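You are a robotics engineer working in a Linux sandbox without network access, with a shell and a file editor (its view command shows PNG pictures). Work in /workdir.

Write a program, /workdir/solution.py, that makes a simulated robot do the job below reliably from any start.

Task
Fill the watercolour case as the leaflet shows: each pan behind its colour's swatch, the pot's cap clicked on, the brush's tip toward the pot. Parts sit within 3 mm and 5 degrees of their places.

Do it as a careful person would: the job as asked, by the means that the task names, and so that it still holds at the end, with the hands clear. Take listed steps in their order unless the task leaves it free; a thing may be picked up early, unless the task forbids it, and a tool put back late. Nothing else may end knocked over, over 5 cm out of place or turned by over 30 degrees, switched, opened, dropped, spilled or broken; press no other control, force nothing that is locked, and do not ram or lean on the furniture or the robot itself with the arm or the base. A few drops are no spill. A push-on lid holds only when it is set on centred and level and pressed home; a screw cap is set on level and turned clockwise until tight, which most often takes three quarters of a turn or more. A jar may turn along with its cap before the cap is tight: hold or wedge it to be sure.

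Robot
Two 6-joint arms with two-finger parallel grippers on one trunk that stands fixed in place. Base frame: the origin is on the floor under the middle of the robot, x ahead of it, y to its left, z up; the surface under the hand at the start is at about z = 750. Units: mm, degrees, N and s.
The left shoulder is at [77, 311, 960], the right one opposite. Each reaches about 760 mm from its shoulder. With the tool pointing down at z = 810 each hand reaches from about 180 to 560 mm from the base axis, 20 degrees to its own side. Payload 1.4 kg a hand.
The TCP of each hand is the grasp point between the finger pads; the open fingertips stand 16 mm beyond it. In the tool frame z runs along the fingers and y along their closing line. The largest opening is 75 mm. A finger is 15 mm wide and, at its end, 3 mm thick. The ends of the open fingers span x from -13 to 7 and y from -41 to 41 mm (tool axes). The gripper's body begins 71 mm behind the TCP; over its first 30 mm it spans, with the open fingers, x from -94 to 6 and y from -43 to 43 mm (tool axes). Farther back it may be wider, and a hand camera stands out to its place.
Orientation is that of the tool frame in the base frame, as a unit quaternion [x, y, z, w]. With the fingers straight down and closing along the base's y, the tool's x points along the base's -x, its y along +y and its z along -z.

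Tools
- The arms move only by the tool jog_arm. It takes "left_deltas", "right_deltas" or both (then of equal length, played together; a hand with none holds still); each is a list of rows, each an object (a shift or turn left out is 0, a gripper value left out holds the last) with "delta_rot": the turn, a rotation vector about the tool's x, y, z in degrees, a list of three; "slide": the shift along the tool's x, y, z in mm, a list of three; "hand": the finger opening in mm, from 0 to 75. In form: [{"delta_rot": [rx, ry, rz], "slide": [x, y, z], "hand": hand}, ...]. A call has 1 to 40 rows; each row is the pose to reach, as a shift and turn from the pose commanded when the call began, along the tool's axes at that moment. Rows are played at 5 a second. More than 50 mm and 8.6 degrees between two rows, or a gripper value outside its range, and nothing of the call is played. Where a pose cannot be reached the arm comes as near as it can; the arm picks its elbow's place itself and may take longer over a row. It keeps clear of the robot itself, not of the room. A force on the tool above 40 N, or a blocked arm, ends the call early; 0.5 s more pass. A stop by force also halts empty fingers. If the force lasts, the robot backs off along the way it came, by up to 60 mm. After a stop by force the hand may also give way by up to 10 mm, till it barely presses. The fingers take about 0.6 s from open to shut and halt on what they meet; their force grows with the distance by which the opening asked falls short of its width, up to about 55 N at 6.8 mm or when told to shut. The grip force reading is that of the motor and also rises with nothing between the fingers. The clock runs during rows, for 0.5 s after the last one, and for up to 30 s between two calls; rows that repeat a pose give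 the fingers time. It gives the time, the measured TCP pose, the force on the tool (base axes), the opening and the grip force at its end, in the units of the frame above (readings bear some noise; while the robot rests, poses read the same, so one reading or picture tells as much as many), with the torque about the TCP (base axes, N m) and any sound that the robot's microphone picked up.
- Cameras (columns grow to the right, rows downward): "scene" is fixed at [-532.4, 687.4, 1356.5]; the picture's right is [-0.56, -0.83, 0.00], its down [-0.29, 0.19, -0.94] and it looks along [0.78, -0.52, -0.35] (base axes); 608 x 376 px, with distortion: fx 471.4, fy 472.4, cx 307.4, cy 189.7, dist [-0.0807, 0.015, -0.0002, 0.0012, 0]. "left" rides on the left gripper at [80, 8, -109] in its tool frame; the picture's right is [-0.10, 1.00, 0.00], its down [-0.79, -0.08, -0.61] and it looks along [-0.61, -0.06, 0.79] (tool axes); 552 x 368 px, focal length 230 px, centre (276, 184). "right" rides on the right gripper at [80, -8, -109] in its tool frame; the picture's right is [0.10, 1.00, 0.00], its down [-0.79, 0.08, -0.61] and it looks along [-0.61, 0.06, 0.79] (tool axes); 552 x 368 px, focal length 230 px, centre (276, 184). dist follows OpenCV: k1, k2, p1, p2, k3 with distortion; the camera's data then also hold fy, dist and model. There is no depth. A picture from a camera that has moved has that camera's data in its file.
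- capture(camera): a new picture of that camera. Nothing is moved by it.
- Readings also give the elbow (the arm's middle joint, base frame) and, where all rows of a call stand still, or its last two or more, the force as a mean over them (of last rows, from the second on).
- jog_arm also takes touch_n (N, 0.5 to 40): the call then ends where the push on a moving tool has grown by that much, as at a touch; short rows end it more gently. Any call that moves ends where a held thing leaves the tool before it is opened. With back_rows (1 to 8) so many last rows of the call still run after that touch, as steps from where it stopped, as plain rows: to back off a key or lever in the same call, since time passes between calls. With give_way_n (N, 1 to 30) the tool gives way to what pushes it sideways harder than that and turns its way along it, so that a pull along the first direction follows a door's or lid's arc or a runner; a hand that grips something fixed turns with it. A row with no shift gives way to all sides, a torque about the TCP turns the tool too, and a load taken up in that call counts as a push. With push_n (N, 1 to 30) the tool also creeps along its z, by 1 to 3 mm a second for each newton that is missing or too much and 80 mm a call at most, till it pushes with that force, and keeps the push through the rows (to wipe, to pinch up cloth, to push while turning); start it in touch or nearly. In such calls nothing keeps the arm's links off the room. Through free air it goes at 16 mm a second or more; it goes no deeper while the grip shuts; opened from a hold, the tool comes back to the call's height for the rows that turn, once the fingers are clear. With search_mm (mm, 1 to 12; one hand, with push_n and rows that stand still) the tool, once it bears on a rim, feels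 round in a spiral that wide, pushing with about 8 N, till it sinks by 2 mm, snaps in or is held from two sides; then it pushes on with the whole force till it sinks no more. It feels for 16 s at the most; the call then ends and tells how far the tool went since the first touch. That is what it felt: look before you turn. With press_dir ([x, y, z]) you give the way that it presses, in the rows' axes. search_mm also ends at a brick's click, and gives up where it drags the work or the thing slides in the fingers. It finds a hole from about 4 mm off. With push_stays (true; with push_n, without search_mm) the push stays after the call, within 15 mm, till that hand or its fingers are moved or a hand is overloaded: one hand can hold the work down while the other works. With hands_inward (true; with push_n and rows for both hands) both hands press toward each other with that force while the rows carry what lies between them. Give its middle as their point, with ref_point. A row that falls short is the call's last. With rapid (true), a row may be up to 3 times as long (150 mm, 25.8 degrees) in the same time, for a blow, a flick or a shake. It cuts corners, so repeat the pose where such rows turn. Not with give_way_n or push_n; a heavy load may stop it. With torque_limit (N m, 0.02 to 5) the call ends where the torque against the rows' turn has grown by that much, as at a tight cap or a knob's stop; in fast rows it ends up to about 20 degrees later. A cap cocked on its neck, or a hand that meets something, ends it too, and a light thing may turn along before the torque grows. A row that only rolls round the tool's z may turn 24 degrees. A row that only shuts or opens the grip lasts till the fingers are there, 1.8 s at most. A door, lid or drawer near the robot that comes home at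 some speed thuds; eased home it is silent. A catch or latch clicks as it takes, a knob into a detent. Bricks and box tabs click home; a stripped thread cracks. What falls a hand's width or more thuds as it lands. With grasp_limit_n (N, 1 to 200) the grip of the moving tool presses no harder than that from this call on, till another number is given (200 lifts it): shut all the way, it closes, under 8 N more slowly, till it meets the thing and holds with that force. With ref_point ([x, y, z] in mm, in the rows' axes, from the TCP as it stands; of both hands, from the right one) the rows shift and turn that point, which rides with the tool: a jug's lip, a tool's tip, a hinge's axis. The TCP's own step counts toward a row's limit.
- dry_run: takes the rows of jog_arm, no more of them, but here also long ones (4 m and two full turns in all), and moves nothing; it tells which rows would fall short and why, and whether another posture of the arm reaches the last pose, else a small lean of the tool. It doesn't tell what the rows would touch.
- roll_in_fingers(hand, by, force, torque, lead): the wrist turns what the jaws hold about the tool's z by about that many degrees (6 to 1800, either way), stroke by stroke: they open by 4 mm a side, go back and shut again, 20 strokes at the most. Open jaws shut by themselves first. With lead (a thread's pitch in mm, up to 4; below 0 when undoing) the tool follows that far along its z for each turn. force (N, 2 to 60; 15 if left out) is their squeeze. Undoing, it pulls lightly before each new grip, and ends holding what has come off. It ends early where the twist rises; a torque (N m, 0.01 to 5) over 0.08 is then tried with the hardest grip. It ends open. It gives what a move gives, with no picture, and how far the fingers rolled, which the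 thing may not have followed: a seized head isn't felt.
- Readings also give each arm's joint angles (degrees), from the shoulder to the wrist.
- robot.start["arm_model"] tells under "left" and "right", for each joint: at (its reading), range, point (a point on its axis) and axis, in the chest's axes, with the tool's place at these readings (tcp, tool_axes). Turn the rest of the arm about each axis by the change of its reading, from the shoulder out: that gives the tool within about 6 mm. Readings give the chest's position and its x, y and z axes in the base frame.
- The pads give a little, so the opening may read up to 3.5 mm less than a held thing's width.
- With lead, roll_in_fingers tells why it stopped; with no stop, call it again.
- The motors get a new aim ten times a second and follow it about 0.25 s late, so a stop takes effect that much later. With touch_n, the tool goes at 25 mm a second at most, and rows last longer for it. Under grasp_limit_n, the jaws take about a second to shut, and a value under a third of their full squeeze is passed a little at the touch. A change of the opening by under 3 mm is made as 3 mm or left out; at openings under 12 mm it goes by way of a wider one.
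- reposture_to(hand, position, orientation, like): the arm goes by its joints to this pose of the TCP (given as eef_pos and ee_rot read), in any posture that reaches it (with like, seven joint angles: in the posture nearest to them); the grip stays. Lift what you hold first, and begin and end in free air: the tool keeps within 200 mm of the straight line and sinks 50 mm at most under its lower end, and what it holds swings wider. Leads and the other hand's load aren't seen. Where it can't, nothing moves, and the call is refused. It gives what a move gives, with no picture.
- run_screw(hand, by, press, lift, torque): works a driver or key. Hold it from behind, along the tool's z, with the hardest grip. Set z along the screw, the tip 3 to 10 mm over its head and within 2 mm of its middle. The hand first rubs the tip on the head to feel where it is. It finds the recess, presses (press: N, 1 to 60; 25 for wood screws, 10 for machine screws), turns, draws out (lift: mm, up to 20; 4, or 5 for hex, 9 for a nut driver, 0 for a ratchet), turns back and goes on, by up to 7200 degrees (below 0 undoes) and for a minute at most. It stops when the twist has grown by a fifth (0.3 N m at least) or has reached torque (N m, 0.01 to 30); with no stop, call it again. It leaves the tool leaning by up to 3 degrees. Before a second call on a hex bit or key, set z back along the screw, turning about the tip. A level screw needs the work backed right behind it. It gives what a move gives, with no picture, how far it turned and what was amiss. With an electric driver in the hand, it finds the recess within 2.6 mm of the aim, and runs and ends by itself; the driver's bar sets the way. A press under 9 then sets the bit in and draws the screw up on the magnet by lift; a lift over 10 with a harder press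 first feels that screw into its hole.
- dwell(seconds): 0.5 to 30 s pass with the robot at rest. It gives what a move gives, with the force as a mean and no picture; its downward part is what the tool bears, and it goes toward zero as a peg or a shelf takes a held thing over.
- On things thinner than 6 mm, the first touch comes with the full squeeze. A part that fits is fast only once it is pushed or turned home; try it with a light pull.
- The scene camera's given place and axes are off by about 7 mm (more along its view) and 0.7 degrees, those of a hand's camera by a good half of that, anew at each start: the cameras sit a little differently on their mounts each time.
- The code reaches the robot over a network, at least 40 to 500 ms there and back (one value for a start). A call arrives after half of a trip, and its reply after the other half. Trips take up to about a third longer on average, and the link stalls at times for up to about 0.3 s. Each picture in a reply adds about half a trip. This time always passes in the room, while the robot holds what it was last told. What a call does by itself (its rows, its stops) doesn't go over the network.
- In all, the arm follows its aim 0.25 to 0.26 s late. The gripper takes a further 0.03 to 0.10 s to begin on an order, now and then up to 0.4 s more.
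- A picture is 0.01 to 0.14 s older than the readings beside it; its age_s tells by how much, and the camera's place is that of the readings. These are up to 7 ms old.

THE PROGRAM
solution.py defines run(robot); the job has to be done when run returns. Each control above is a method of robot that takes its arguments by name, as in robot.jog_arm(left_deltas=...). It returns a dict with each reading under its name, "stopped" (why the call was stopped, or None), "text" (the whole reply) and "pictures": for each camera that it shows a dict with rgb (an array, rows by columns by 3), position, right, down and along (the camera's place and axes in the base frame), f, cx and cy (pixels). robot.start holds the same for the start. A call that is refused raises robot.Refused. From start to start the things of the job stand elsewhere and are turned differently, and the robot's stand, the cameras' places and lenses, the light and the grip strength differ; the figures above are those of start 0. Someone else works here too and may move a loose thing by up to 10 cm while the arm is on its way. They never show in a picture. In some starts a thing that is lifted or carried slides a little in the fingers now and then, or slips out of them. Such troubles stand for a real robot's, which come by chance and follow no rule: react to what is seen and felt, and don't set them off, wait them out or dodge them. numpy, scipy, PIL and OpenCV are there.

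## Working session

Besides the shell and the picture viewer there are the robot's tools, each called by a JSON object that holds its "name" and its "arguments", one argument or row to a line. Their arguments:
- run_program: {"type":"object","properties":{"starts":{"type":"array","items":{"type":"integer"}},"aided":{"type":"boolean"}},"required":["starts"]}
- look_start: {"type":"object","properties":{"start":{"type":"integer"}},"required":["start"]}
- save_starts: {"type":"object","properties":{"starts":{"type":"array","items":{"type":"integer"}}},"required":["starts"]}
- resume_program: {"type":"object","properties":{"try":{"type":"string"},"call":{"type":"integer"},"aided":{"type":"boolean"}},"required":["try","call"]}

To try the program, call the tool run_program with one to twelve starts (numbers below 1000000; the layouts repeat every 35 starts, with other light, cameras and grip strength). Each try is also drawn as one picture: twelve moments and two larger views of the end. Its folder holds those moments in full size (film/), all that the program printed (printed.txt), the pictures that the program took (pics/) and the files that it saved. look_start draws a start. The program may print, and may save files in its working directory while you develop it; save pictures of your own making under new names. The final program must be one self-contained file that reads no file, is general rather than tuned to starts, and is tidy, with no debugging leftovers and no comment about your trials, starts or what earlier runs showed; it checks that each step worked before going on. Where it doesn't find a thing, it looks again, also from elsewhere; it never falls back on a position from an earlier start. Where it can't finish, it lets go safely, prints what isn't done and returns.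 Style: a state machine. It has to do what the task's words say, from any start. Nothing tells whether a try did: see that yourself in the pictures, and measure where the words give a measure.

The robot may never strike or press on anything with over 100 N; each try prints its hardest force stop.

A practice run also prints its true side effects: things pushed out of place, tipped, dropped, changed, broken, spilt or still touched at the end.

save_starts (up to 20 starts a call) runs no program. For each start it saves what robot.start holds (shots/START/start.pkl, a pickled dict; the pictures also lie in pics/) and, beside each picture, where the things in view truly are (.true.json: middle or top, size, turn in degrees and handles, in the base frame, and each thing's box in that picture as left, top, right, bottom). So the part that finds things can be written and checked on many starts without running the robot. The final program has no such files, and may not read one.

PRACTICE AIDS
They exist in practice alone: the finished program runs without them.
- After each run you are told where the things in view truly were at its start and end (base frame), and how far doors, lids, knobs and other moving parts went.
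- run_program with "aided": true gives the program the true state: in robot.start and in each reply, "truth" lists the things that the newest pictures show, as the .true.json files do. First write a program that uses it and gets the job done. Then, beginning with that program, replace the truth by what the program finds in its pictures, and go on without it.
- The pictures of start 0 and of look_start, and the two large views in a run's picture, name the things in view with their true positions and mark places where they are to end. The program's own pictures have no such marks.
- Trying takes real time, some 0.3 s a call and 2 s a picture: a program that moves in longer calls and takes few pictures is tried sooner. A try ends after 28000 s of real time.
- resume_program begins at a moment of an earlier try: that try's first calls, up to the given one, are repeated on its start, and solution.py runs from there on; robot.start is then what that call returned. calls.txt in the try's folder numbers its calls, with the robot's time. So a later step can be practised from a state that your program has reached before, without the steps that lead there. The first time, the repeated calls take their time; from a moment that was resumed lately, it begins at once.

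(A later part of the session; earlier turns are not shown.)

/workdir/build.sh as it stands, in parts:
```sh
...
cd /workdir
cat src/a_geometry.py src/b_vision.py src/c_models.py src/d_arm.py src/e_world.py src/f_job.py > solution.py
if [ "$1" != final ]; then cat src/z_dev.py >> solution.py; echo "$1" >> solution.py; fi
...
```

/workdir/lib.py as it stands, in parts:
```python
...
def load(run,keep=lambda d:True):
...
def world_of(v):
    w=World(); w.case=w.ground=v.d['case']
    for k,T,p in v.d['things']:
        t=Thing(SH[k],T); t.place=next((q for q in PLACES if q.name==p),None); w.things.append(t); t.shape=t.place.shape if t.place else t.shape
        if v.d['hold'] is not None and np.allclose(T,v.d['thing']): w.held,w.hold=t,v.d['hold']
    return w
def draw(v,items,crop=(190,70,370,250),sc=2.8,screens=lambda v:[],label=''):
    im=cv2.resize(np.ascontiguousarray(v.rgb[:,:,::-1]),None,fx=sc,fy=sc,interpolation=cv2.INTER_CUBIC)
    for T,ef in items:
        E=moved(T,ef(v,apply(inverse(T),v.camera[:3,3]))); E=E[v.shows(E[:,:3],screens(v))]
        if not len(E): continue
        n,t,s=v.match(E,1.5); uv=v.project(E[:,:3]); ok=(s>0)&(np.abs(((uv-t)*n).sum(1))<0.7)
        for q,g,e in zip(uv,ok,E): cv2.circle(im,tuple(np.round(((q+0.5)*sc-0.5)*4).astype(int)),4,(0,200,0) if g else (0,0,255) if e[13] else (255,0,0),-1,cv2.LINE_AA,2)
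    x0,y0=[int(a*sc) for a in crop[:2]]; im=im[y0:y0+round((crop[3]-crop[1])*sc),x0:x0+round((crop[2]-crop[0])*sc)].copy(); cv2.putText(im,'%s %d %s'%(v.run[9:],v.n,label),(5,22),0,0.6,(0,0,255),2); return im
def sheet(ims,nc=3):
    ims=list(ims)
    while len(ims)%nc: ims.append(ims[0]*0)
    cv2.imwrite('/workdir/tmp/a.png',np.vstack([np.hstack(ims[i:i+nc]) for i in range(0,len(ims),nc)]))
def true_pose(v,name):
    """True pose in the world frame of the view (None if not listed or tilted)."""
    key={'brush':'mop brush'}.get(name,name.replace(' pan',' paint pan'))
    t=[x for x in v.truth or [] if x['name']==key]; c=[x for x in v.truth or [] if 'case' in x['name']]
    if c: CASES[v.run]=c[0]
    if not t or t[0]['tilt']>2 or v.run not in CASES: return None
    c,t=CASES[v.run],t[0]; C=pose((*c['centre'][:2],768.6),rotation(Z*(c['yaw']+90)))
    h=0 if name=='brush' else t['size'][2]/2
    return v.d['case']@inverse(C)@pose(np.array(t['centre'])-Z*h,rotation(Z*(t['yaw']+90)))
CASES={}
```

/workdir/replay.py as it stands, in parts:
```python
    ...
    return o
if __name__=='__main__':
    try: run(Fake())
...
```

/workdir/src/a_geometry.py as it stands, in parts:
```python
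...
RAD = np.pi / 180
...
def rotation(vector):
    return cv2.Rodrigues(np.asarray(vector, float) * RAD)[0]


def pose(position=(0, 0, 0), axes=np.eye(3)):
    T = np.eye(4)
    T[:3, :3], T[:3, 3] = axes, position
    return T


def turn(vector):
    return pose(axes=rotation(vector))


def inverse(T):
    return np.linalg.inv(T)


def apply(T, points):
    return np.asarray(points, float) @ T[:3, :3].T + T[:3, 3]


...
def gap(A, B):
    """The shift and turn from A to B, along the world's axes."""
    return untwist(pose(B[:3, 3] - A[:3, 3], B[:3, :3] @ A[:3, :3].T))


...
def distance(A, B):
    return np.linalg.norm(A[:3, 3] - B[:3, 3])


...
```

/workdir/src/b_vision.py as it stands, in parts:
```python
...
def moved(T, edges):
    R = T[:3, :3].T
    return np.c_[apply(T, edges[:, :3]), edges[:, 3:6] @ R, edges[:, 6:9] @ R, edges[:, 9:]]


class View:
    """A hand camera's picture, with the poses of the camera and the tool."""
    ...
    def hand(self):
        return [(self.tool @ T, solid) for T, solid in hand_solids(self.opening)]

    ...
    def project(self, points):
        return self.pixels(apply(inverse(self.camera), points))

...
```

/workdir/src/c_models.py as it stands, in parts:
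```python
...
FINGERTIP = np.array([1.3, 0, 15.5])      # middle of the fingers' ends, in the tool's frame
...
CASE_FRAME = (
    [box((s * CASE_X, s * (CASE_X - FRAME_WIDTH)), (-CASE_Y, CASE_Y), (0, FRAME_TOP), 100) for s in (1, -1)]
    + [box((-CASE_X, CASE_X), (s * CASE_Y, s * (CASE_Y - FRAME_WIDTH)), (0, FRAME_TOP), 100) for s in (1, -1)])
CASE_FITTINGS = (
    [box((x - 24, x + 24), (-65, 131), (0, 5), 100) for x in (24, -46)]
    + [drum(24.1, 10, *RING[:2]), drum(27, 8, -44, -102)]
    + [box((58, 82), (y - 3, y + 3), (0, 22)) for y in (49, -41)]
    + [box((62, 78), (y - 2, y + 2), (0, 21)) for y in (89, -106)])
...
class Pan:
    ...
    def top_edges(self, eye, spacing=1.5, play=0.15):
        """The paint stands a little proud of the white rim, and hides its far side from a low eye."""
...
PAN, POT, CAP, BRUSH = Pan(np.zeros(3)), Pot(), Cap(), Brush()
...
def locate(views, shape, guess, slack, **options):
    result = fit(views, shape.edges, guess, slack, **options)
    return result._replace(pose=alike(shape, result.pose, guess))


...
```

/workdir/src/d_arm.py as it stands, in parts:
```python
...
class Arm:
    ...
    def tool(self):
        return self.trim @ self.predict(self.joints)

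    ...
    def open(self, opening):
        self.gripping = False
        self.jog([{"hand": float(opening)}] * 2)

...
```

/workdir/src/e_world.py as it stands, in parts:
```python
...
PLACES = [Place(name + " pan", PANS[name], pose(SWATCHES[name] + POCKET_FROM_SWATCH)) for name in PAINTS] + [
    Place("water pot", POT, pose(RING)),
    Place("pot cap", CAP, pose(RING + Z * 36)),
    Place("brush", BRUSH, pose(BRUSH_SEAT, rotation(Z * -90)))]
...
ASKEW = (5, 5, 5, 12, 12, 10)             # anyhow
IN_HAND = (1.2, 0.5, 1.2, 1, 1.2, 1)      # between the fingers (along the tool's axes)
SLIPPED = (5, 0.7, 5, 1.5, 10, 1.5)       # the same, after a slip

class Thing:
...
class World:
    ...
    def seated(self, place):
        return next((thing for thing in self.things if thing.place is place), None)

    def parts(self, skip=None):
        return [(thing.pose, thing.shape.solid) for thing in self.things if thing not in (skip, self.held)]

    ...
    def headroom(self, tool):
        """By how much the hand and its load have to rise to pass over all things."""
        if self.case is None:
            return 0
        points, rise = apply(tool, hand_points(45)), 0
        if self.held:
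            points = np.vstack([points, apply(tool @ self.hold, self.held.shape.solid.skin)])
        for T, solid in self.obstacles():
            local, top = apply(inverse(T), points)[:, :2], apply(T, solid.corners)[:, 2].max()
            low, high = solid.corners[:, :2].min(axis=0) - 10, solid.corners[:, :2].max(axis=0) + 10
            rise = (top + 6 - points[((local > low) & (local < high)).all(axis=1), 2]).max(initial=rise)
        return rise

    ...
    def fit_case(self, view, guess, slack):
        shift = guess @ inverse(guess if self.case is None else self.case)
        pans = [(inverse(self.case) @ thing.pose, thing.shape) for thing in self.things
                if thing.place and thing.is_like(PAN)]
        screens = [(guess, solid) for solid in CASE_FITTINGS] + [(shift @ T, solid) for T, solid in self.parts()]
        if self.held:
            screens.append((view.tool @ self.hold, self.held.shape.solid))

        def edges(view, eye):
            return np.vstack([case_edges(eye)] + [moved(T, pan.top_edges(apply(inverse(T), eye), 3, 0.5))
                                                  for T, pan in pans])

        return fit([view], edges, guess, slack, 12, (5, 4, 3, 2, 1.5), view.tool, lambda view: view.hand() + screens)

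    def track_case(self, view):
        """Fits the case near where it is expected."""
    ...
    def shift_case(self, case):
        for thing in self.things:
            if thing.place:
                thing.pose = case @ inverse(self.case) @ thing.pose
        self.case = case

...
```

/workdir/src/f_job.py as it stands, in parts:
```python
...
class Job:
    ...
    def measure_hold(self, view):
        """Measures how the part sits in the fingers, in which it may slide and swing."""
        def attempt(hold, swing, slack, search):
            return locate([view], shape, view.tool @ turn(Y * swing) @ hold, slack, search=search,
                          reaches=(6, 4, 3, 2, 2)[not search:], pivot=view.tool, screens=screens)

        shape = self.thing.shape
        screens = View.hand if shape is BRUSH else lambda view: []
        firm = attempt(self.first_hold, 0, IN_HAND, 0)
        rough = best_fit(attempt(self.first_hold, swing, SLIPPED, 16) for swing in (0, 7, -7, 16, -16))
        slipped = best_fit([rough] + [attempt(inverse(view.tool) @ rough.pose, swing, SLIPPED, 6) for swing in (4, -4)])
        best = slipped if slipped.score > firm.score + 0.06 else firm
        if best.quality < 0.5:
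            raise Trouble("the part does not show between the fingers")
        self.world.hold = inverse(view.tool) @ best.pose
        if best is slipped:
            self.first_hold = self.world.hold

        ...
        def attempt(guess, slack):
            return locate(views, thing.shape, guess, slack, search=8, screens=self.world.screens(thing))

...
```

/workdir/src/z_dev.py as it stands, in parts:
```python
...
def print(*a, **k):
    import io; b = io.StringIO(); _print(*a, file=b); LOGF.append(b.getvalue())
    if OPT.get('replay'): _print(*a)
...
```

View /workdir/tmp/a.png

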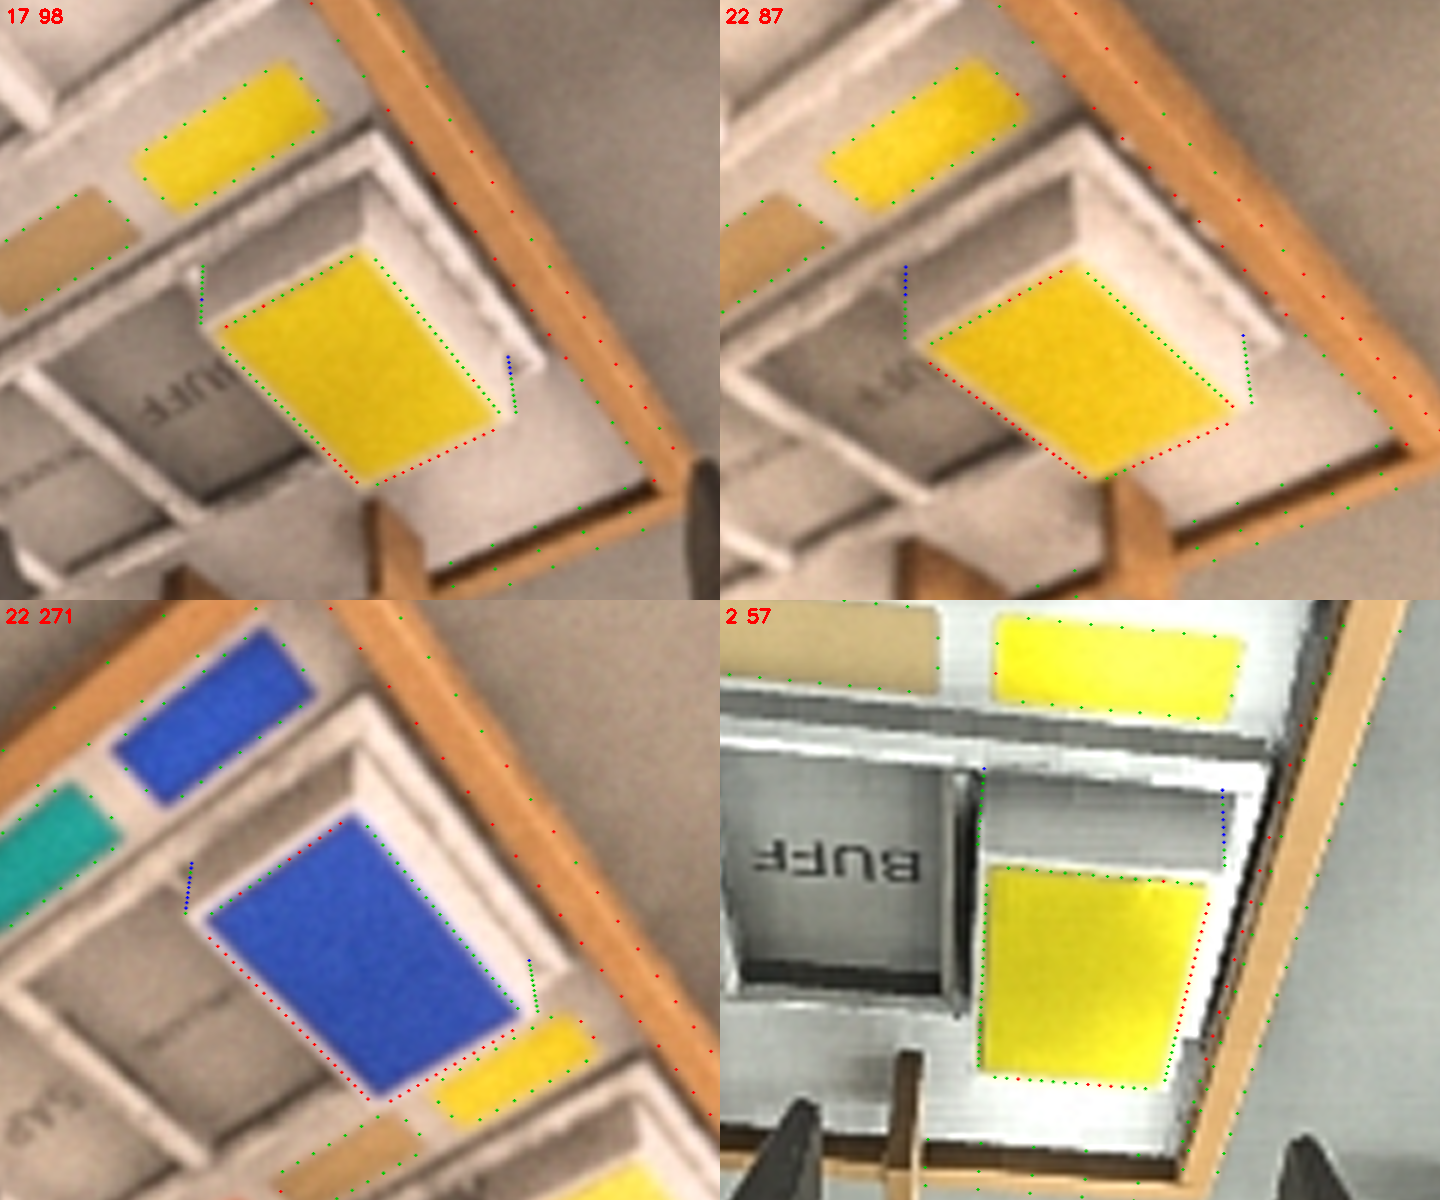

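```bash
cd /workdir && python - <<'EOF'
p='src/e_world.py'; s=open(p).read()
old=s[s.index("        pans = [(inverse(self.case) @ thing.pose"):s.index("        if self.held:\n            screens.append")]
new='''        pans = [place for place in PAN_PLACES if self.seated(place)]
        screens = [(guess, solid) for solid in CASE_FRAME + CASE_FITTINGS]
        screens += [(shift @ T, solid) for T, solid in self.parts()]
'''
s=s.replace(old,new)
s=s.replace('''[moved(T, pan.top_edges(apply(inverse(T), eye), 3, 0.5))
                                                  for T, pan in pans])''','''[moved(seat, pan.top_edges(apply(inverse(seat), eye), 3, 0.5))
                                                  for _, pan, seat in pans])''')
open(p,'w').write(s)
EOF
cat > tmp/y3.py <<'EOF'
exec(open('/workdir/lib.py').read())
rng=np.random.default_rng(0); R=[]; Wr=[]
for run in sys.argv[1:]:
    for n,v in load(run,lambda d:d['state'] in('put','check') and (d['n']%7==0 or d['place']=='brush' and d['n']%2)).items():
        w=world_of(v); r=w.track_case(v); R.append((v.d['place']=='brush',r.quality,r.support,r.score))
        if r.quality<0.72: print(run,n,v.d['place'],'%.2f %.2f %.2f'%r[1:],gap(w.case,r.pose))
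        c=w.case; d=rng.normal(size=2); d*=rng.uniform(10,60)/np.linalg.norm(d); w.shift_case(pose((*d,0))@c@turn(Z*rng.normal()*5)); q=w.track_case(v)
        if distance(q.pose,c)>6: Wr.append(q[1:])
R=np.array(R); Wr=np.array(Wr)
for b in (0,1): print(b,(R[:,0]==b).sum(),np.percentile(R[R[:,0]==b,1:],(0,10,50),axis=0).T.tolist())
print('wrong',len(Wr),np.percentile(Wr,(50,90,100),axis=0).T)
EOF
export OMP_NUM_THREADS=1; (timeout 550 python tmp/y3.py 013_start17 013_start4 012_start0 > tmp/o1.txt 2>&1 &  timeout 550 python tmp/y3.py 013_start2 013_start22 012_start27 > tmp/o2.txt 2>&1; wait); cat tmp/o1.txt tmp/o2.txt | sed -E 's/([0-9]\.[0-9]{2})[0-9]+/\1/g'
```

```text
0 45 [[0.81, 0.87, 0.91], [0.25, 0.36, 0.45], [0.74, 0.77, 0.81]]
1 14 [[0.82, 0.83, 0.86], [0.27, 0.28, 0.35], [0.72, 0.72, 0.77]]
wrong 57 [[0.23 0.48 0.73]
 [0.11 0.25 0.33]
 [0.22 0.46 0.64]]
0 43 [[0.84, 0.86, 0.93], [0.16, 0.34, 0.48], [0.74, 0.77, 0.82]]
1 46 [[0.80, 0.84, 0.92], [0.15, 0.19, 0.34], [0.68, 0.76, 0.81]]
wrong 88 [[0.25 0.45 0.81]
 [0.1  0.21 0.37]
 [0.23 0.41 0.73]]
```

```bash
cd /workdir && sed -n '262,282p;322,345p' runs/013_start22/log.txt | cut -c1-150; echo; sed -n '232,246p' runs/013_start4/log.txt | cut -c1-150; echo; sed -n '318,340p;358,371p' runs/013_start2/log.txt | cut -c1-150
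```

```text
   #452 A0.5 q0.93 s0.34 SLIP [5.1 -1.0 -0.8] q0.90/0.82 at [-5.3 -0.9 12.1 -0.2 0.1 0.1] err[-4.6 -0.9 1.2]
   #454 A0.6 q0.93 s0.32 hold [5.3 -1.0 -0.8] q0.92/0.76 at [-0.1 0.2 14.7 -0.2 -0.4 0.1] err[-4.5 -0.9 0.8]
   #456 A2.7 q0.92 s0.30 hold [5.2 -1.0 -0.8] q0.90/0.77 at [-0.3 -0.2 10.9 -0.3 -0.3 0.1] err[-4.7 -1.2 1.0]
   #458 A0.3 q0.92 s0.32 hold [5.1 -1.0 -0.6] q0.89/0.77 at [-0.2 0.0 11.1 -0.3 -0.1 0.1] err[-4.5 -1.1 1.2]
   #460 A1.8 q0.91 s0.30 SLIP [8.4 -4.2 0.6] q0.92/0.82 at [-3.0 -0.4 11.0 -0.3 -1.3 0.2] err[-7.8 -1.4 1.1] TILT2
   #462 A0.7 q0.94 s0.32 hold [8.7 -4.9 1.1] q0.92/0.80 at [-3.2 -0.2 11.5 -0.2 -0.3 0.4] err[-7.6 -1.2 1.6]
   #464 A0.3 q0.93 s0.32 hold [8.4 -4.9 1.2] q0.89/0.78 at [-2.8 -0.1 11.7 -0.2 0.1 0.4] err[-7.1 -1.1 1.8]
   #466 A0.1 q0.94 s0.32 hold [8.0 -4.9 1.4] q0.92/0.79 at [-2.5 0.0 11.8 -0.3 0.2 0.4] err[-7.7 -1.0 1.9]
   #468 A0.4 q0.93 s0.32 hold [8.2 -4.8 1.3] q0.85/0.76 at [-2.5 0.0 11.8 -0.2 0.6 0.4] err[-6.6 -1.1 1.9]
   #470 A0.4 q0.91 s0.31 hold [8.1 -4.8 1.3] q0.86/0.76 at [-2.4 0.1 11.9 -0.2 1.0 0.5] err[-6.3 -1.0 2.0]
   #472 A0.8 q0.91 s0.26 SLIP [5.4 -15.9 6.5] q0.93/0.73 at [4.7 0.7 9.4 0.4 -5.6 -0.2] err[-1.7 -0.7 0.4] TILT5
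put: the part has slipped in the fingers
== RECOVER water pot #472 t 684.0
== SET_ASIDE water pot #473 t 685.8
   #480 A4.5 q0.71 s0.19 RELOC FAILED [-162.5 53.8 -14.3 -1.1] t7 q0.38/0.27 fz-11.1 err[-3.2 2.2 4.7]
== PLAN water pot right cost 3.1 pitch 24 open 54  cpu 5.3
== PICK water pot #480 t 696.5
   #483 A4.3 q0.79 s0.14 reloc [-160.0 50.7 -18.6 -1.1] t0 q1.00/0.75 fz-19.2 miss [7.9 -4.0 44.7] err[2.0 -1.3 0.5]
   #485 A1.2 q0.81 s0.15 reloc [-161.9 54.9 -22.5 -1.1] t2 q1.00/0.81 fz-22.4 miss [-1.7 0.7 21.1] err[0.0 2.2 -3.4]
   #487 A1.9 q0.81 s0.12 reloc [-161.5 56.7 -23.8 -1.1] t3 q1.00/0.77 fz-23.9 miss [-2.4 -0.7 -0.2] err[0.1 3.8 -4.7]
   #489 A1.1 q0.80 s0.13 reloc [-161.4 56.6 -24.3 -1.1] t3 q1.00/0.79 fz-24.4 miss [-1.8 -1.0 -2.2] err[0.1 3.7 -5.2]
   #558 A1.3 q0.80 s0.15 hold [-0.3 -0.6 0.7] q0.75/0.49 at [-0.3 -0.4 5.6 0.3 0.5 -0.5] err[-1.3 -0.9 3.6] TILT91
   #560 A0.9 q0.80 s0.15 hold [-0.3 -0.6 0.7] q0.75/0.49 at [-0.8 0.1 5.4 0.6 0.7 -0.5] err[-1.8 -0.4 3.4] TILT91
   #562 A0.3 q0.82 s0.17 hold [-0.3 -0.6 0.7] q0.75/0.51 at [-0.5 0.2 9.8 0.6 0.6 -0.5] err[-1.5 -0.3 3.8] TILT91
   #564 A1.1 q0.79 s0.14 hold [-0.2 -0.5 0.6] q0.78/0.52 at [0.1 -0.1 6.1 -0.1 -0.6 -0.2] err[-0.9 -0.6 4.1] TILT90
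   #566 A1.2 q0.80 s0.14 hold [-0.3 -0.6 0.9] q0.75/0.52 at [0.2 -0.3 5.6 -0.1 0.0 -0.2] err[-1.9 -0.8 3.6] TILT90
   #568 A1.3 q0.79 s0.16 hold [-0.3 -0.7 0.9] q0.73/0.50 at [0.1 -0.3 5.9 -0.1 0.1 -0.2] err[-1.9 -0.8 3.9] TILT90
   #570 A1.2 q0.79 s0.15 hold [-0.3 -0.6 0.7] q0.72/0.50 at [-0.5 1.7 5.7 0.1 0.6 -0.1] err[-1.4 -0.8 3.7] TILT90
   #572 A2.2 q0.78 s0.17 hold [-0.1 -0.5 0.6] q0.67/0.44 at [0.9 1.4 14.4 0.1 0.0 0.3] err[-2.1 -0.1 4.4] TILT90
   #574 A1.3 q0.79 s0.17 hold [-0.1 -0.5 0.7] q0.67/0.49 at [1.2 1.2 12.4 0.0 0.2 0.4] err[-1.7 -0.3 3.4] TILT90
   #576 A0.3 q0.81 s0.17 hold [-0.3 -0.6 0.7] q0.73/0.53 at [-0.2 1.5 10.2 0.2 0.5 0.3] err[-2.2 0.0 4.2] TILT90
   #578 A0.9 q0.81 s0.15 hold [-0.4 -0.8 1.0] q0.73/0.50 at [0.1 0.2 5.9 -0.2 0.1 0.2] err[-1.9 -0.3 3.9] TILT90
   #580 A2.6 q0.81 s0.15 SLIP [0.9 1.4 4.9] q0.86/0.55 at [1.9 1.4 4.1 -2.8 -1.3 -1.9] err[-0.1 0.9 2.1] TILT90
   #582 A2.8 q0.80 s0.16 hold [0.7 1.1 5.3] q0.71/0.41 at [-0.5 0.0 3.4 -0.8 1.0 -1.3] err[0.5 0.5 2.4] TILT91
   #584 A0.3 q0.80 s0.18 hold [0.7 1.1 5.4] q0.86/0.56 at [-0.1 -0.3 12.3 -1.1 0.7 -0.7] err[-0.1 0.2 2.3] TILT91
put: out of reach
== RECOVER brush #584 t 850.7
   #587 A3.8 q0.89 s0.58
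== PUT brush #587 t 857.4
   #589 A2.1 q0.73 s0.19 hold [0.6 1.1 5.2] q0.80/0.50 at [0.0 1.0 17.5 -0.4 0.3 0.1] err[1.0 0.5 -0.5] TILT92
   #591 A0.8 q0.74 s0.17 hold [0.7 1.1 5.1] q0.66/0.44 at [1.0 -0.4 15.7 -0.2 -0.3 -0.2] err[1.0 0.1 -0.3] TILT92
   #593 A0.7 q0.72 s0.15 hold [0.7 1.1 5.3] q0.82/0.51 at [-0.2 0.7 10.6 -0.6 0.3 -0.2] err[1.8 0.2 -0.4] TILT92
   #595 A1.0 q0.75 s0.14 hold [0.7 1.1 5.4] q0.86/0.53 at [1.2 -0.9 3.8 -0.3 -0.7 -0.4] err[1.2 -0.4 0.8] TILT93
   #597 A0.3 q0.76 s0.14 hold [0.4 0.8 5.4] q0.75/0.50 at [0.0 -1.7 2.2 -0.2 -0.5 0.0] err[0.9 -0.2 0.2] TILT93
== CHECK brush #600 t 873.6

   #389 A0.8 q0.87 s0.30 hold [2.1 -0.8 -0.2] q0.90/0.74 at [0.7 0.6 16.1 0.3 -0.2 0.2] err[0.4 0.3 0.2]
   #391 A0.4 q0.88 s0.29 hold [2.3 -0.8 -0.3] q0.90/0.73 at [0.6 0.5 13.6 0.1 -0.2 0.2] err[0.2 0.2 -0.3]
   #393 A0.8 q0.87 s0.27 hold [2.0 -0.7 -0.1] q0.90/0.67 at [0.8 0.2 -0.1 0.2 -0.2 -0.1] err[0.4 -0.1 0.0]
== CHECK water pot #396 t 603.6
   #397 A0.8 q0.85 s0.33 sits water pot [1.4 -0.2 -0.7 -0.1 -1.7 0.0] q0.89/0.78 seated 0.71 askew 0.78 err[0.5 -0.3 -0.6]
no way to take the pot cap
== SEARCH pot cap #397 t 603.6
   #399 none q0.62 s0.15
   #401 none q0.87 s0.01
== PLAN pot cap right cost 5.0 pitch 24 open 57  cpu 8.5
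== PICK pot cap #401 t 642.0
   #403 none q0.92 s0.02 reloc [89.2 -303.0 -10.2 163.3] t1 q0.82/0.66 fz-10.5 miss [0.9 -2.0 46.1] err[-0.8 -3.0 -1.6]
   #405 none q0.30 s0.00 reloc [89.5 -303.3 -10.3 163.3] t0 q0.79/0.54 fz-10.4 miss [-0.4 0.1 13.9] err[-0.5 -3.3 -1.7]
   #407 none q0.00 s0.00 reloc [89.4 -303.3 -10.2 163.3] t0 q0.74/0.45 fz-10.4 miss [-0.7 -0.2 1.1] err[-0.6 -3.3 -1.6]
   #409 none q0.00 s0.00 hold [-0.2 0.6 -0.2] q0.58/0.39 w 42.2 err[-0.4 -2.9 -1.3]

   #531 A1.1 q0.88 s0.32 SLIP [0.6 0.1 1.0] q0.85/0.62 at [0.2 0.3 5.5 0.1 -0.5 -0.1] err[-0.9 -3.2 2.5] TILT93
   #533 A1.7 q0.87 s0.32 SLIP [0.7 0.0 0.8] q0.87/0.61 at [0.0 0.3 5.5 0.3 -0.1 -0.2] err[-1.0 -3.2 2.5] TILT93
   #535 A1.8 q0.89 s0.33 SLIP [0.7 -0.2 0.5] q0.85/0.61 at [-0.2 0.4 5.6 0.5 0.1 0.0] err[-1.2 -3.1 2.6] TILT93
   #537 A0.8 q0.87 s0.33 SLIP [0.7 -0.2 0.5] q0.85/0.61 at [0.1 0.4 6.5 0.5 0.2 0.1] err[-0.9 -3.1 2.5] TILT93
   #539 A0.9 q0.89 s0.34 SLIP [0.8 -0.3 0.3] q0.88/0.63 at [-0.8 0.1 8.5 0.5 0.5 0.3] err[-0.8 -3.4 2.5] TILT93
   #541 A0.5 q0.90 s0.35 SLIP [0.7 -0.2 0.5] q0.92/0.66 at [0.3 0.3 11.2 0.3 0.3 0.4] err[-0.7 -3.2 2.2] TILT93
   #543 A0.8 q0.87 s0.31 SLIP [0.7 -0.1 0.4] q0.87/0.62 at [-0.5 0.1 5.3 0.4 0.1 0.4] err[-0.5 -2.5 2.3] TILT93
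   #545 A1.1 q0.86 s0.31 SLIP [0.7 -0.2 0.2] q0.87/0.61 at [-0.5 0.0 5.1 0.3 0.1 0.2] err[-0.5 -2.5 2.1] TILT93
   #547 A0.7 q0.88 s0.34 SLIP [0.6 -0.3 0.1] q0.88/0.61 at [1.7 -0.1 8.1 0.3 -0.2 0.1] err[-1.3 -2.6 2.1] TILT93
   #549 A1.0 q0.86 s0.32 SLIP [0.7 -0.3 0.1] q0.85/0.60 at [0.0 -0.6 6.3 0.2 0.0 0.1] err[-1.0 -3.1 2.3] TILT93
   #551 A0.6 q0.88 s0.34 SLIP [0.8 -0.4 -0.2] q0.87/0.61 at [-0.5 -1.1 10.0 0.3 -0.1 0.0] err[-0.4 -2.6 3.0] TILT93
   #553 A0.5 q0.87 s0.34 hold [1.1 -1.2 -1.2] q0.87/0.56 at [-0.4 -0.4 12.1 1.3 -0.2 0.2] err[-1.4 -2.9 3.1] TILT92
   #555 A1.2 q0.88 s0.32 SLIP [0.8 -0.3 0.0] q0.87/0.61 at [0.1 -1.5 4.5 -1.2 -0.1 -0.5] err[-0.9 -3.0 2.5] TILT91
   #557 A1.2 q0.88 s0.32 SLIP [0.7 -0.3 1.1] q0.85/0.61 at [0.1 -1.6 3.7 -2.3 -0.1 -0.8] err[-0.8 -3.1 2.7] TILT90
   #559 A1.8 q0.87 s0.32 SLIP [0.6 0.0 1.9] q0.87/0.61 at [-0.6 -0.4 4.5 -0.6 0.3 0.0] err[-0.6 -2.9 2.5] TILT92
   #561 A0.7 q0.88 s0.34 SLIP [0.5 0.0 2.1] q0.88/0.63 at [-0.6 1.1 7.7 -0.4 0.5 0.2] err[-0.6 -3.4 2.7] TILT92
   #563 A0.8 q0.90 s0.36 SLIP [0.6 0.0 1.9] q0.91/0.64 at [1.0 2.2 12.1 0.1 0.0 0.5] err[-1.1 -3.3 2.1] TILT92
   #565 A1.3 q0.89 s0.36 SLIP [0.7 0.1 1.9] q0.90/0.65 at [0.1 2.1 12.7 0.1 0.0 0.7] err[-0.9 -3.4 2.7] TILT92
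   #567 A0.3 q0.90 s0.37 hold [1.0 -0.7 0.8] q0.87/0.58 at [-0.2 2.0 14.9 1.2 -0.2 0.6] err[-1.3 -2.5 2.9] TILT93
   #569 A1.7 q0.87 s0.31 SLIP [0.5 0.4 2.6] q0.85/0.61 at [0.2 -0.9 3.8 -1.4 0.2 -0.6] err[-0.8 -2.4 1.8] TILT91
   #571 A1.4 q0.85 s0.32 SLIP [0.5 0.2 3.8] q0.85/0.59 at [0.0 -1.1 3.4 -2.1 -0.2 -0.9] err[-1.0 -3.6 2.4] TILT90
put: the part does not go in
== RECOVER brush #571 t 1044.0
   #606 A0.2 q0.89 s0.36 hold [0.7 -0.7 4.8] q0.82/0.54 at [0.7 0.5 10.1 1.2 0.1 0.2] err[-1.3 -3.0 3.1] TILT92
   #608 A0.5 q0.89 s0.37 hold [0.7 -0.6 4.9] q0.85/0.55 at [0.2 1.4 11.7 0.6 0.1 0.2] err[-0.8 -3.1 3.7] TILT92
   #610 A0.9 q0.89 s0.36 hold [0.7 -0.7 4.8] q0.86/0.55 at [0.0 1.2 11.6 0.7 0.2 0.2] err[-1.0 -3.3 3.6] TILT92
   #612 A1.9 q0.90 s0.34 SLIP [0.4 0.0 4.9] q0.85/0.59 at [0.5 0.3 6.0 0.2 -0.2 0.1] err[-0.5 -3.2 2.0] TILT92
   #614 A0.9 q0.91 s0.35 SLIP [0.3 0.0 4.9] q0.85/0.60 at [0.3 0.3 5.7 0.1 0.0 0.0] err[-0.7 -3.1 2.7] TILT93
   #616 A1.2 q0.90 s0.35 SLIP [0.2 -0.1 4.9] q0.85/0.59 at [0.2 0.2 5.8 0.1 0.0 -0.1] err[-0.8 -4.3 2.8] TILT93
   #618 A0.8 q0.88 s0.34 SLIP [0.2 -0.1 4.9] q0.85/0.60 at [-0.2 1.1 6.8 0.1 0.1 0.0] err[-1.3 -4.4 2.8] TILT93
   #620 A0.6 q0.90 s0.35 SLIP [0.2 -0.1 5.0] q0.85/0.61 at [-1.1 1.1 7.6 0.0 0.3 0.0] err[-1.1 -3.5 2.6] TILT92
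   #622 A1.2 q0.90 s0.37 SLIP [0.3 -0.1 4.8] q0.89/0.62 at [0.2 1.5 11.8 0.1 0.1 0.2] err[-0.8 -4.0 2.8] TILT92
   #624 A0.1 q0.90 s0.38 hold [0.6 -0.8 3.9] q0.80/0.54 at [0.1 1.8 12.7 1.0 0.1 0.4] err[-0.9 -3.7 2.7] TILT92
   #626 A0.7 q0.89 s0.33 SLIP [0.2 -0.1 5.0] q0.84/0.59 at [-1.0 -1.4 3.6 -1.2 0.0 0.0] err[-0.9 -3.9 2.6] TILT91
   #628 A1.3 q0.88 s0.33 SLIP [-0.1 0.5 6.8] q0.80/0.58 at [-0.4 -2.0 2.6 -2.8 0.0 -1.1] err[-0.3 -4.5 2.6] TILT90
== CHECK brush #631 t 1130.2
   #632 A2.6 q0.87 s0.43 SITS NOT brush [0.7 -0.8 3.0 0.0 -2.9 -0.7] q0.81/0.63 seated 0.52 askew 0.63 err[-0.8 -3.2 3.0] TILT90
```

```bash
cd /workdir && cat > tmp/y4.py <<'EOF'
exec(open('/workdir/lib.py').read())
ims=[]
for run,n in (('013_start22',450),('013_start22',454),('013_start22',487),('013_start4',391),('013_start17',545),('013_start2',470)):
    VS=load(run,lambda d:d['n']>=n and d['place']=='water pot'); 
    if not VS: VS=load(run,lambda d:d['state']=='put' and d['place']=='water pot')
    v=list(VS.values())[0]; w=world_of(v); r=w.track_case(v)
    if r.quality>.66: v.tool=w.case@inverse(r.pose)@v.tool
    T=true_pose(v,'water pot'); print(run,v.n,v.d['state'],r[1:])
    if T is None: continue
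    c=v.project(apply(T,Z*25)).astype(int); crop=(c[0]-70,c[1]-75,c[0]+70,c[1]+65)
    ims.append(draw(v,[(T,POT.edges)],crop=crop,sc=3.6,screens=lambda v:[] if w.held else v.hand()))
sheet(ims,3)
EOF
OMP_NUM_THREADS=1 python tmp/y4.py
```

```text
013_start22 450 put (np.float64(0.9344729344729344), np.float64(0.3273453093812375), np.float64(0.8116800428203662))
013_start22 454 put (np.float64(0.9321533923303835), np.float64(0.3153692614770459), np.float64(0.81369614900359))
013_start22 487 pick (np.float64(0.7133333333333334), np.float64(0.10368217054263566), np.float64(0.6843489164353244))
013_start4 391 put (np.float64(0.8848484848484849), np.float64(0.29141716566866266), np.float64(0.734088084712012))
013_start17 546 put (np.float64(0.9090909090909091), np.float64(0.25948103792415167), np.float64(0.7761420102666986))
013_start2 470 pick (np.float64(0.8611111111111112), np.float64(0.03093812375249501), np.float64(0.7799281939808568))
```

View /workdir/tmp/a.png

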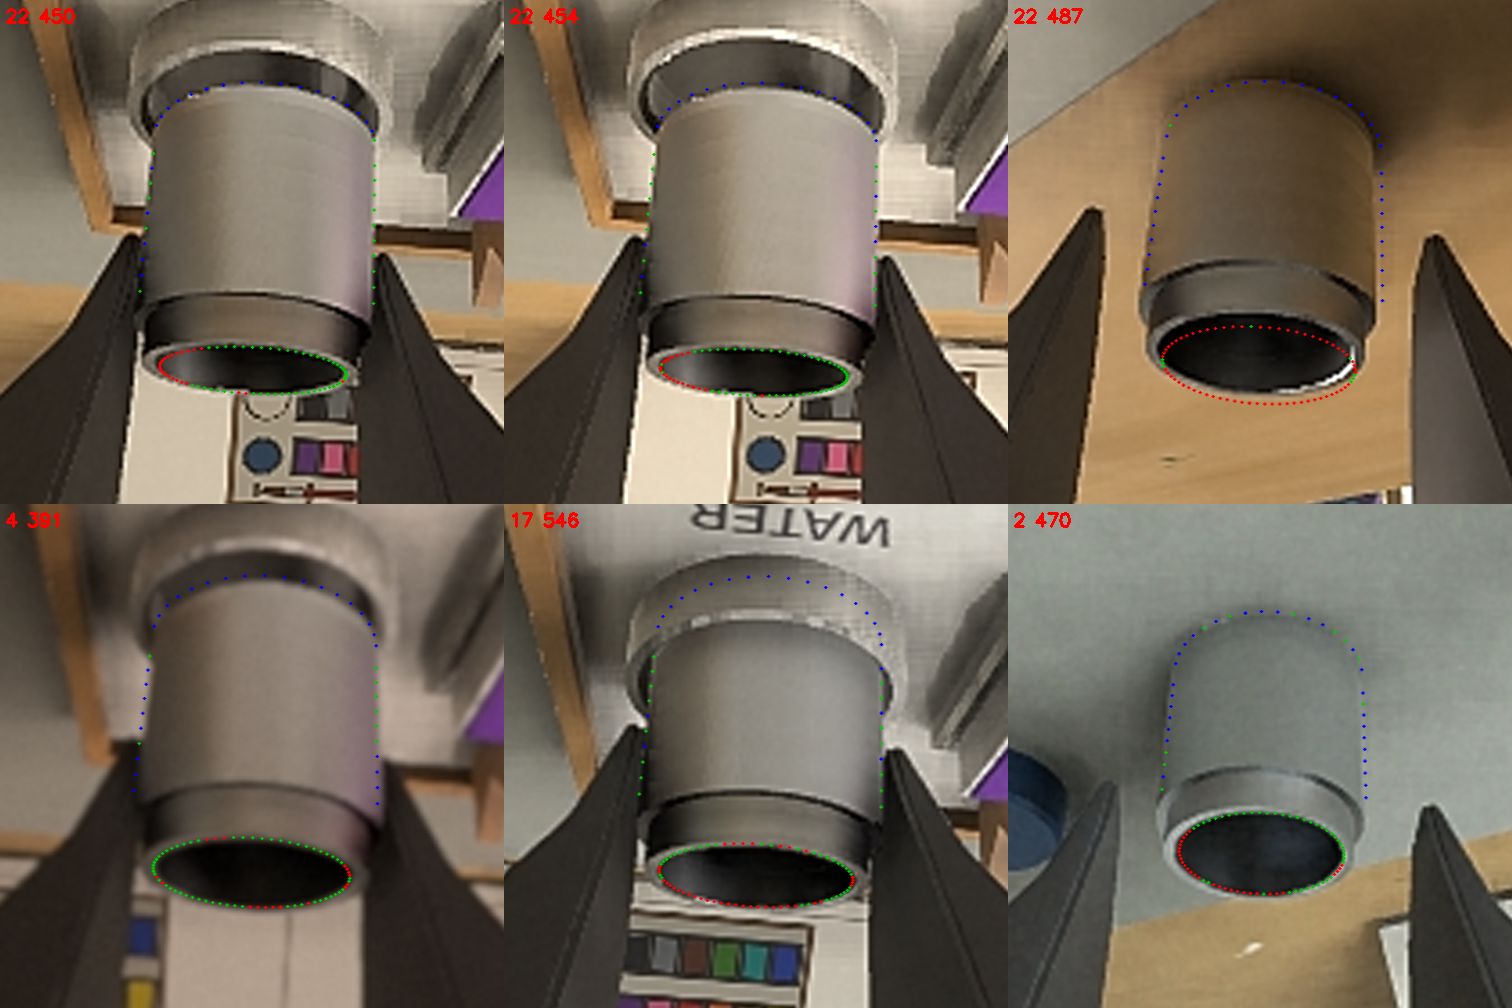

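```bash
cd /workdir && python - <<'EOF'
p='src/f_job.py'; s=open(p).read()
old=s[s.index("        def attempt(hold, swing, slack, search):"):s.index("        firm = attempt(self.first_hold")]
new='''        def attempt(hold, swing, slack, search):
            guess = pinch @ turn(Y * swing) @ inverse(pinch) @ view.tool @ hold
            return locate([view], shape, guess, slack, search=search, reaches=(6, 4, 3, 2, 2)[not search:],
                          pivot=pinch, screens=screens)

        shape, (up_x, _, up_z) = self.thing.shape, view.tool[2, :3]
        pinch = view.tool @ pose(FINGERTIP - 4 * Z, rotation(Y * np.arctan2(up_x, up_z) / RAD))
        screens = View.hand if shape is BRUSH else lambda view: []
'''
s=s.replace(old,new)
open(p,'w').write(s)
p='src/e_world.py'; s=open(p).read()
s=s.replace("IN_HAND = (1.2, 0.5, 1.2, 1, 1.2, 1)      # between the fingers (along the tool's axes)","IN_HAND = (1, 0.5, 1.2, 1, 1.2, 1)        # between the fingers (y along their closing line, z up)")
s=s.replace("SLIPPED = (5, 0.7, 5, 1.5, 10, 1.5) ","SLIPPED = (1, 0.7, 6, 1.5, 10, 1.5) ")
open(p,'w').write(s)
EOF
cat > tmp/y5.py <<'EOF'
# replay held sequences against the truth; anchors cached
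exec(open('/workdir/lib.py').read())
import collections
class J(Job):
    def __init__(s): pass
def centre_err(v,T,name):
    key={'brush':'mop brush'}.get(name,name.replace(' pan',' paint pan')); true_pose(v,name)
    t=[x for x in v.truth or [] if x['name']==key]
    if not t: return None
    c,t=CASES[v.run],t[0]; C=pose((*c['centre'][:2],768.6),rotation(Z*(c['yaw']+90)))
    return apply(inverse(v.d['case'])@T,Z*(0 if name=='brush' else t['size'][2]/2))-apply(inverse(C),t['centre'])
def held_views(run):
    f=f'/workdir/tmp/anch_{run}.pkl'; cache=pickle.load(open(f,'rb')) if os.path.exists(f) else {}
    VS=load(run,lambda d:d['hold'] is not None and d['state'] in('pick','put'))
    for n,v in VS.items():
        if n not in cache:
            w=world_of(v); r=w.track_case(v); cache[n]=(w.case@inverse(r.pose)@v.tool) if r.quality>.66 and r.support>.1 else None
        v.anchored=cache[n] is not None
        if v.anchored: v.tool=cache[n]
    pickle.dump(cache,open(f,'wb')); return VS
def replay(VS,only='',show=2.0):
    E=collections.defaultdict(list); j=J(); j.world=World()
    for n,v in VS.items():
        name=v.d['place']
        if only not in name: continue
        p=next(p for p in PLACES if p.name==name)
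        if v.d['state']=='pick': j.thing=Thing(p.shape,None); j.first_hold=v.d['hold']; k=0
        old=j.first_hold
        try: j.measure_hold(v)
        except Trouble: print('  trouble',v.run,n,name); continue
        e=centre_err(v,v.tool@j.world.hold,name); k+=1
        if e is not None and v.anchored and v.d['state']=='put' and k<9:
            E[type(p.shape).__name__].append(np.r_[e,j.first_hold is not old])
            if np.abs(e).max()>show: print('  ',v.run[4:],n,name,e.round(1),'SLIP'*(j.first_hold is not old))
    return E
if __name__=='__main__':
    for run in sys.argv[2:]:
        for k,e in replay(held_views(run),sys.argv[1],2.5).items(): e=np.array(e); print(run,k,len(e),'mean',e.mean(0),'sd',e[:,:3].std(0))
EOF
export OMP_NUM_THREADS=1; (timeout 570 python tmp/y5.py "" 013_start17 013_start4 012_start0 > tmp/o1.txt 2>&1 &  timeout 570 python tmp/y5.py "" 013_start2 013_start22 012_start27 > tmp/o2.txt 2>&1; wait); cat tmp/o1.txt tmp/o2.txt
```

```text
   start17 115 yellow pan [-4.4  0.3  2. ] 
   start17 125 yellow pan [-2.7  0.1  1.6] 
013_start17 Pan 78 mean [-0.48  0.1  -0.13  0.04] sd [0.83 0.28 0.56]
013_start17 Pot 7 mean [-1.33 -0.36  0.9   0.  ] sd [0.24 0.18 0.21]
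013_start17 Cap 6 mean [-0.    0.08 -0.14  0.  ] sd [0.25 0.26 0.27]
013_start17 Brush 8 mean [ 1.06  0.65 -0.32  0.  ] sd [0.48 0.39 0.37]
013_start4 Pan 52 mean [-0.41  0.21 -0.3   0.02] sd [0.41 0.32 0.43]
013_start4 Pot 4 mean [0.12 0.12 0.5  0.  ] sd [0.37 0.21 0.17]
013_start4 Cap 7 mean [ 0.59  0.33 -0.29  0.14] sd [0.26 0.38 0.28]
013_start4 Brush 7 mean [-0.38  0.87  0.91  0.  ] sd [0.23 0.28 0.25]
012_start0 Pan 74 mean [-0.25  0.06 -0.32  0.  ] sd [0.5  0.32 0.48]
012_start0 Pot 4 mean [-0.45 -0.21  0.39  0.  ] sd [0.39 0.37 0.22]
012_start0 Cap 4 mean [-0.18 -0.19  0.02  0.  ] sd [0.37 0.29 0.47]
012_start0 Brush 3 mean [0.7  0.05 0.54 0.  ] sd [0.05 0.2  0.43]
   start2 533 brush [-0.4 -2.5  1.8] SLIP
   start2 539 brush [-0.4 -2.4  2.6] 
013_start2 Pan 56 mean [-0.3   0.15 -0.17  0.05] sd [0.57 0.32 0.47]
013_start2 Pot 3 mean [-0.83  0.03  0.93  0.  ] sd [0.36 0.3  0.31]
013_start2 Cap 3 mean [-0.22  0.12 -0.14  0.  ] sd [0.17 0.33 0.15]
013_start2 Brush 10 mean [-0.21 -1.72  0.8   0.6 ] sd [0.33 0.92 1.81]
   start22 497 water pot [-7.8 -2.2  4.2] 
   start22 499 water pot [-9.  -1.2  4.1] 
   start22 501 water pot [-8. -2.  4.] 
   start22 503 water pot [-8.  -2.   4.9] 
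   start22 554 brush [-0.6 -0.3  2.8] 
   start22 556 brush [-0.7 -0.5  3.1] 
   start22 558 brush [-0.9 -0.3  3.4] 
   start22 560 brush [-1.5  0.3  3.3] 
   start22 562 brush [-1.1  0.2  3.6] 
013_start22 Pan 62 mean [-0.23  0.09 -0.33  0.02] sd [0.61 0.33 0.43]
013_start22 Pot 11 mean [-3.68 -0.82  1.77  0.  ] sd [3.43 0.84 1.94]
013_start22 Cap 4 mean [ 0.79  1.09 -0.28  0.  ] sd [0.16 0.19 0.26]
013_start22 Brush 7 mean [-0.81 -0.14  2.67  0.  ] sd [0.56 0.3  1.08]
   start27 464 grey pan [-0.3 -0.1  2.6] 
012_start27 Pan 64 mean [-0.36 -0.01 -0.01  0.02] sd [0.64 0.31 0.71]
012_start27 Pot 5 mean [-0.06 -0.09  0.06  0.  ] sd [0.52 0.21 0.54]
012_start27 Cap 7 mean [ 0.55 -1.2  -0.5   0.  ] sd [0.18 0.37 0.22]
012_start27 Brush 7 mean [ 0.31 -1.66  0.19  0.  ] sd [0.24 0.33 0.38]
```

```bash
cd /workdir && cat > tmp/y6.py <<'EOF'
exec(open('/workdir/tmp/y5.py').read().split("if __name__")[0])
ims=[]
for run,n in (('013_start22',558),('013_start2',533),('013_start4',470),('012_start27',612)):
    VS=held_views(run); v=next(v for k,v in VS.items() if k>=n); w=world_of(v)
    T=v.tool@v.d['hold']; e=centre_err(v,T,'brush'); T2=pose(-w.case[:3,:3]@e)@T; print(run,v.n,e,[x for x in v.truth if 'brush' in x['name']][0])
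    ims.append(draw(v,[(T2,BRUSH.edges)],crop=(130,0,410,368),sc=1.7,screens=lambda v:v.hand()))
sheet(ims,4)
EOF
OMP_NUM_THREADS=1 python tmp/y6.py | cut -c1-330
```

```text
013_start22 558 [-1.92 -0.61  3.38] {'name': 'mop brush', 'centre': [642.0, -58.0, 788.0], 'size': [13.0, 13.0, 187.0], 'yaw': 2.0, 'tilt': 91, 'foot_top_z': [780.0, 797.0]}
013_start2 533 [-0.39 -2.57  1.76] {'name': 'mop brush', 'centre': [591.0, -155.0, 789.0], 'size': [13.0, 13.0, 187.0], 'yaw': 177.0, 'tilt': 93, 'foot_top_z': [776.0, 803.0]}
013_start4 471 [0.24 0.94 0.98] {'name': 'mop brush', 'centre': [590.0, 41.0, 787.0], 'size': [13.0, 13.0, 187.0], 'yaw': 7.0, 'tilt': 91, 'foot_top_z': [778.0, 796.0]}
012_start27 613 [-0.06 -1.19 -0.06] {'name': 'mop brush', 'centre': [641.0, -107.0, 798.0], 'size': [13.0, 13.0, 187.0], 'yaw': 2.0, 'tilt': 90, 'foot_top_z': [789.0, 806.0]}
```

View /workdir/tmp/a.png

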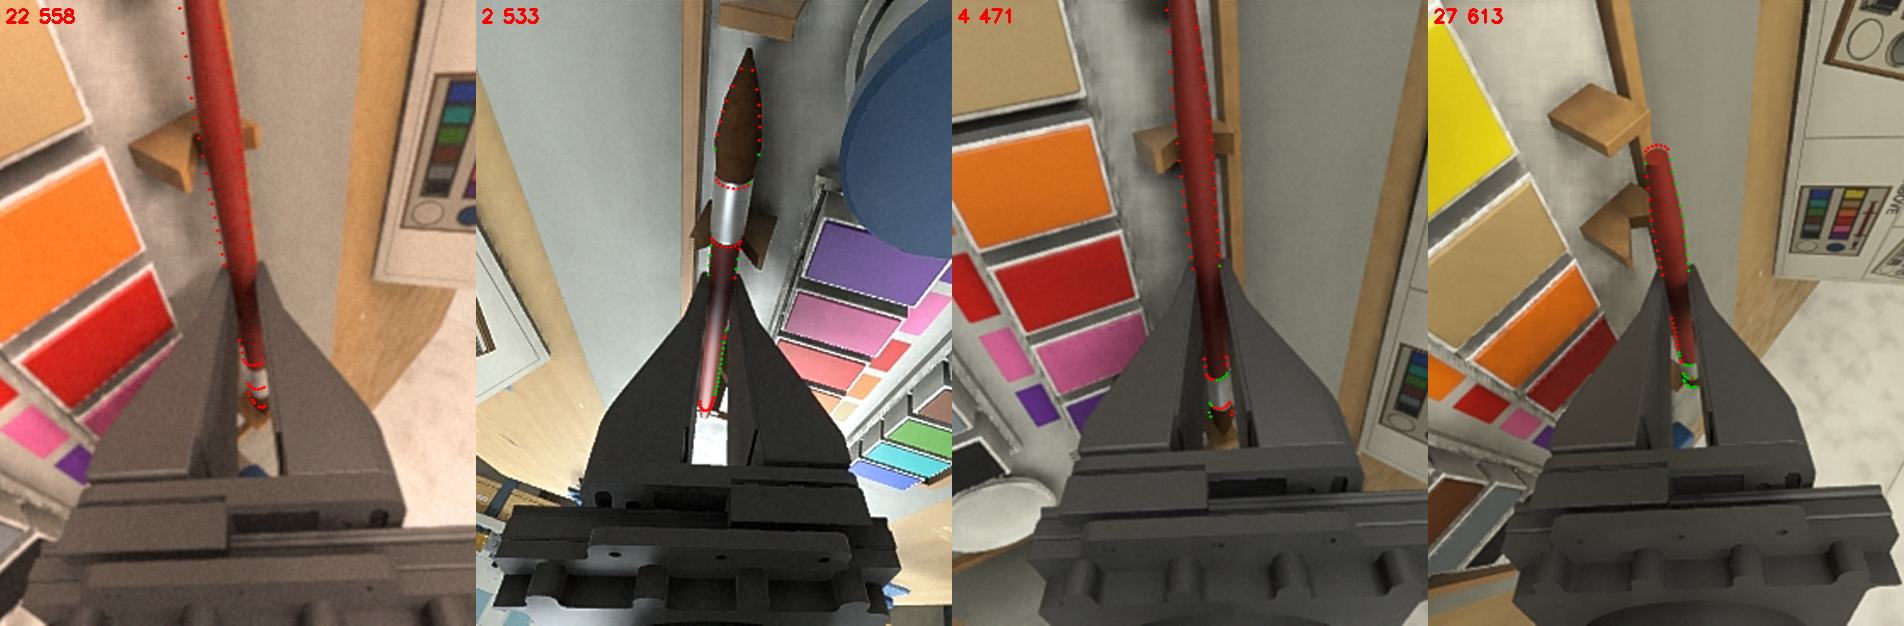

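```bash
cd /workdir && grep -h -A1 "heard" runs/01[0-3]*/log.txt | grep -v "^--" | cut -c1-110 | paste - - | awk '{$1=$1};1'; grep -h "pot cap \[" runs/013_start4/log.txt
```

```text
! #86 t=131.7 ['heard: snap'] #88 case [ 1.6 1. 10.7 0.4 -1. -0.2] q0.95 s0.28
! #91 t=154.0 ['heard: snap'] #92 case none q0.27 s0.05
! #130 t=167.3 ['heard: snap'] #132 case [ 3.5 1.3 13.6 0.8 -1.5 -0.1] q0.96 s0.40
! #541 t=747.8 ['heard: snap'] #544 case none q0.56 s0.41
! #413 t=566.0 ['heard: snap'] push 14 [561.6 -166.7 845.6] lean 10 [3.2, 0.8, 15.9]
! #585 t=887.3 ['heard: snap'] push 30 [580.1 -204.6 817.6] lean 19 [-4.1, -0.8, 30.0]
! #582 t=907.6 ['heard: snap'] push 25 [580.3 -108.0 821.8] lean 26 [-4.5, -2.1, 26.4]
! #511 t=946.7 ['heard: snap'] push 25 [543.3 -247.4 822.3] lean 6 [-0.9, 0.2, 25.0]
! #534 t=783.7 ['heard: snap'] push 20 [595.4 -150.5 830.2] lean 21 [-1.9, -0.7, 20.7]
! #443 t=700.9 ['heard: snap'] push 14 [545.3 -60.1 832.8] lean 21 [1.1, 0.9, 15.8]
   pot cap [  90.1 -300.4   -8.8  138.6] n4 c0.00
   #446 A0.7 q0.85 s0.69 sits pot cap [-0.3 0.4 0.1 1.5 2.8 0.0] q0.79/0.64 seated 0.57 askew 0.64 err[-0.3 0.0 0.7]
```

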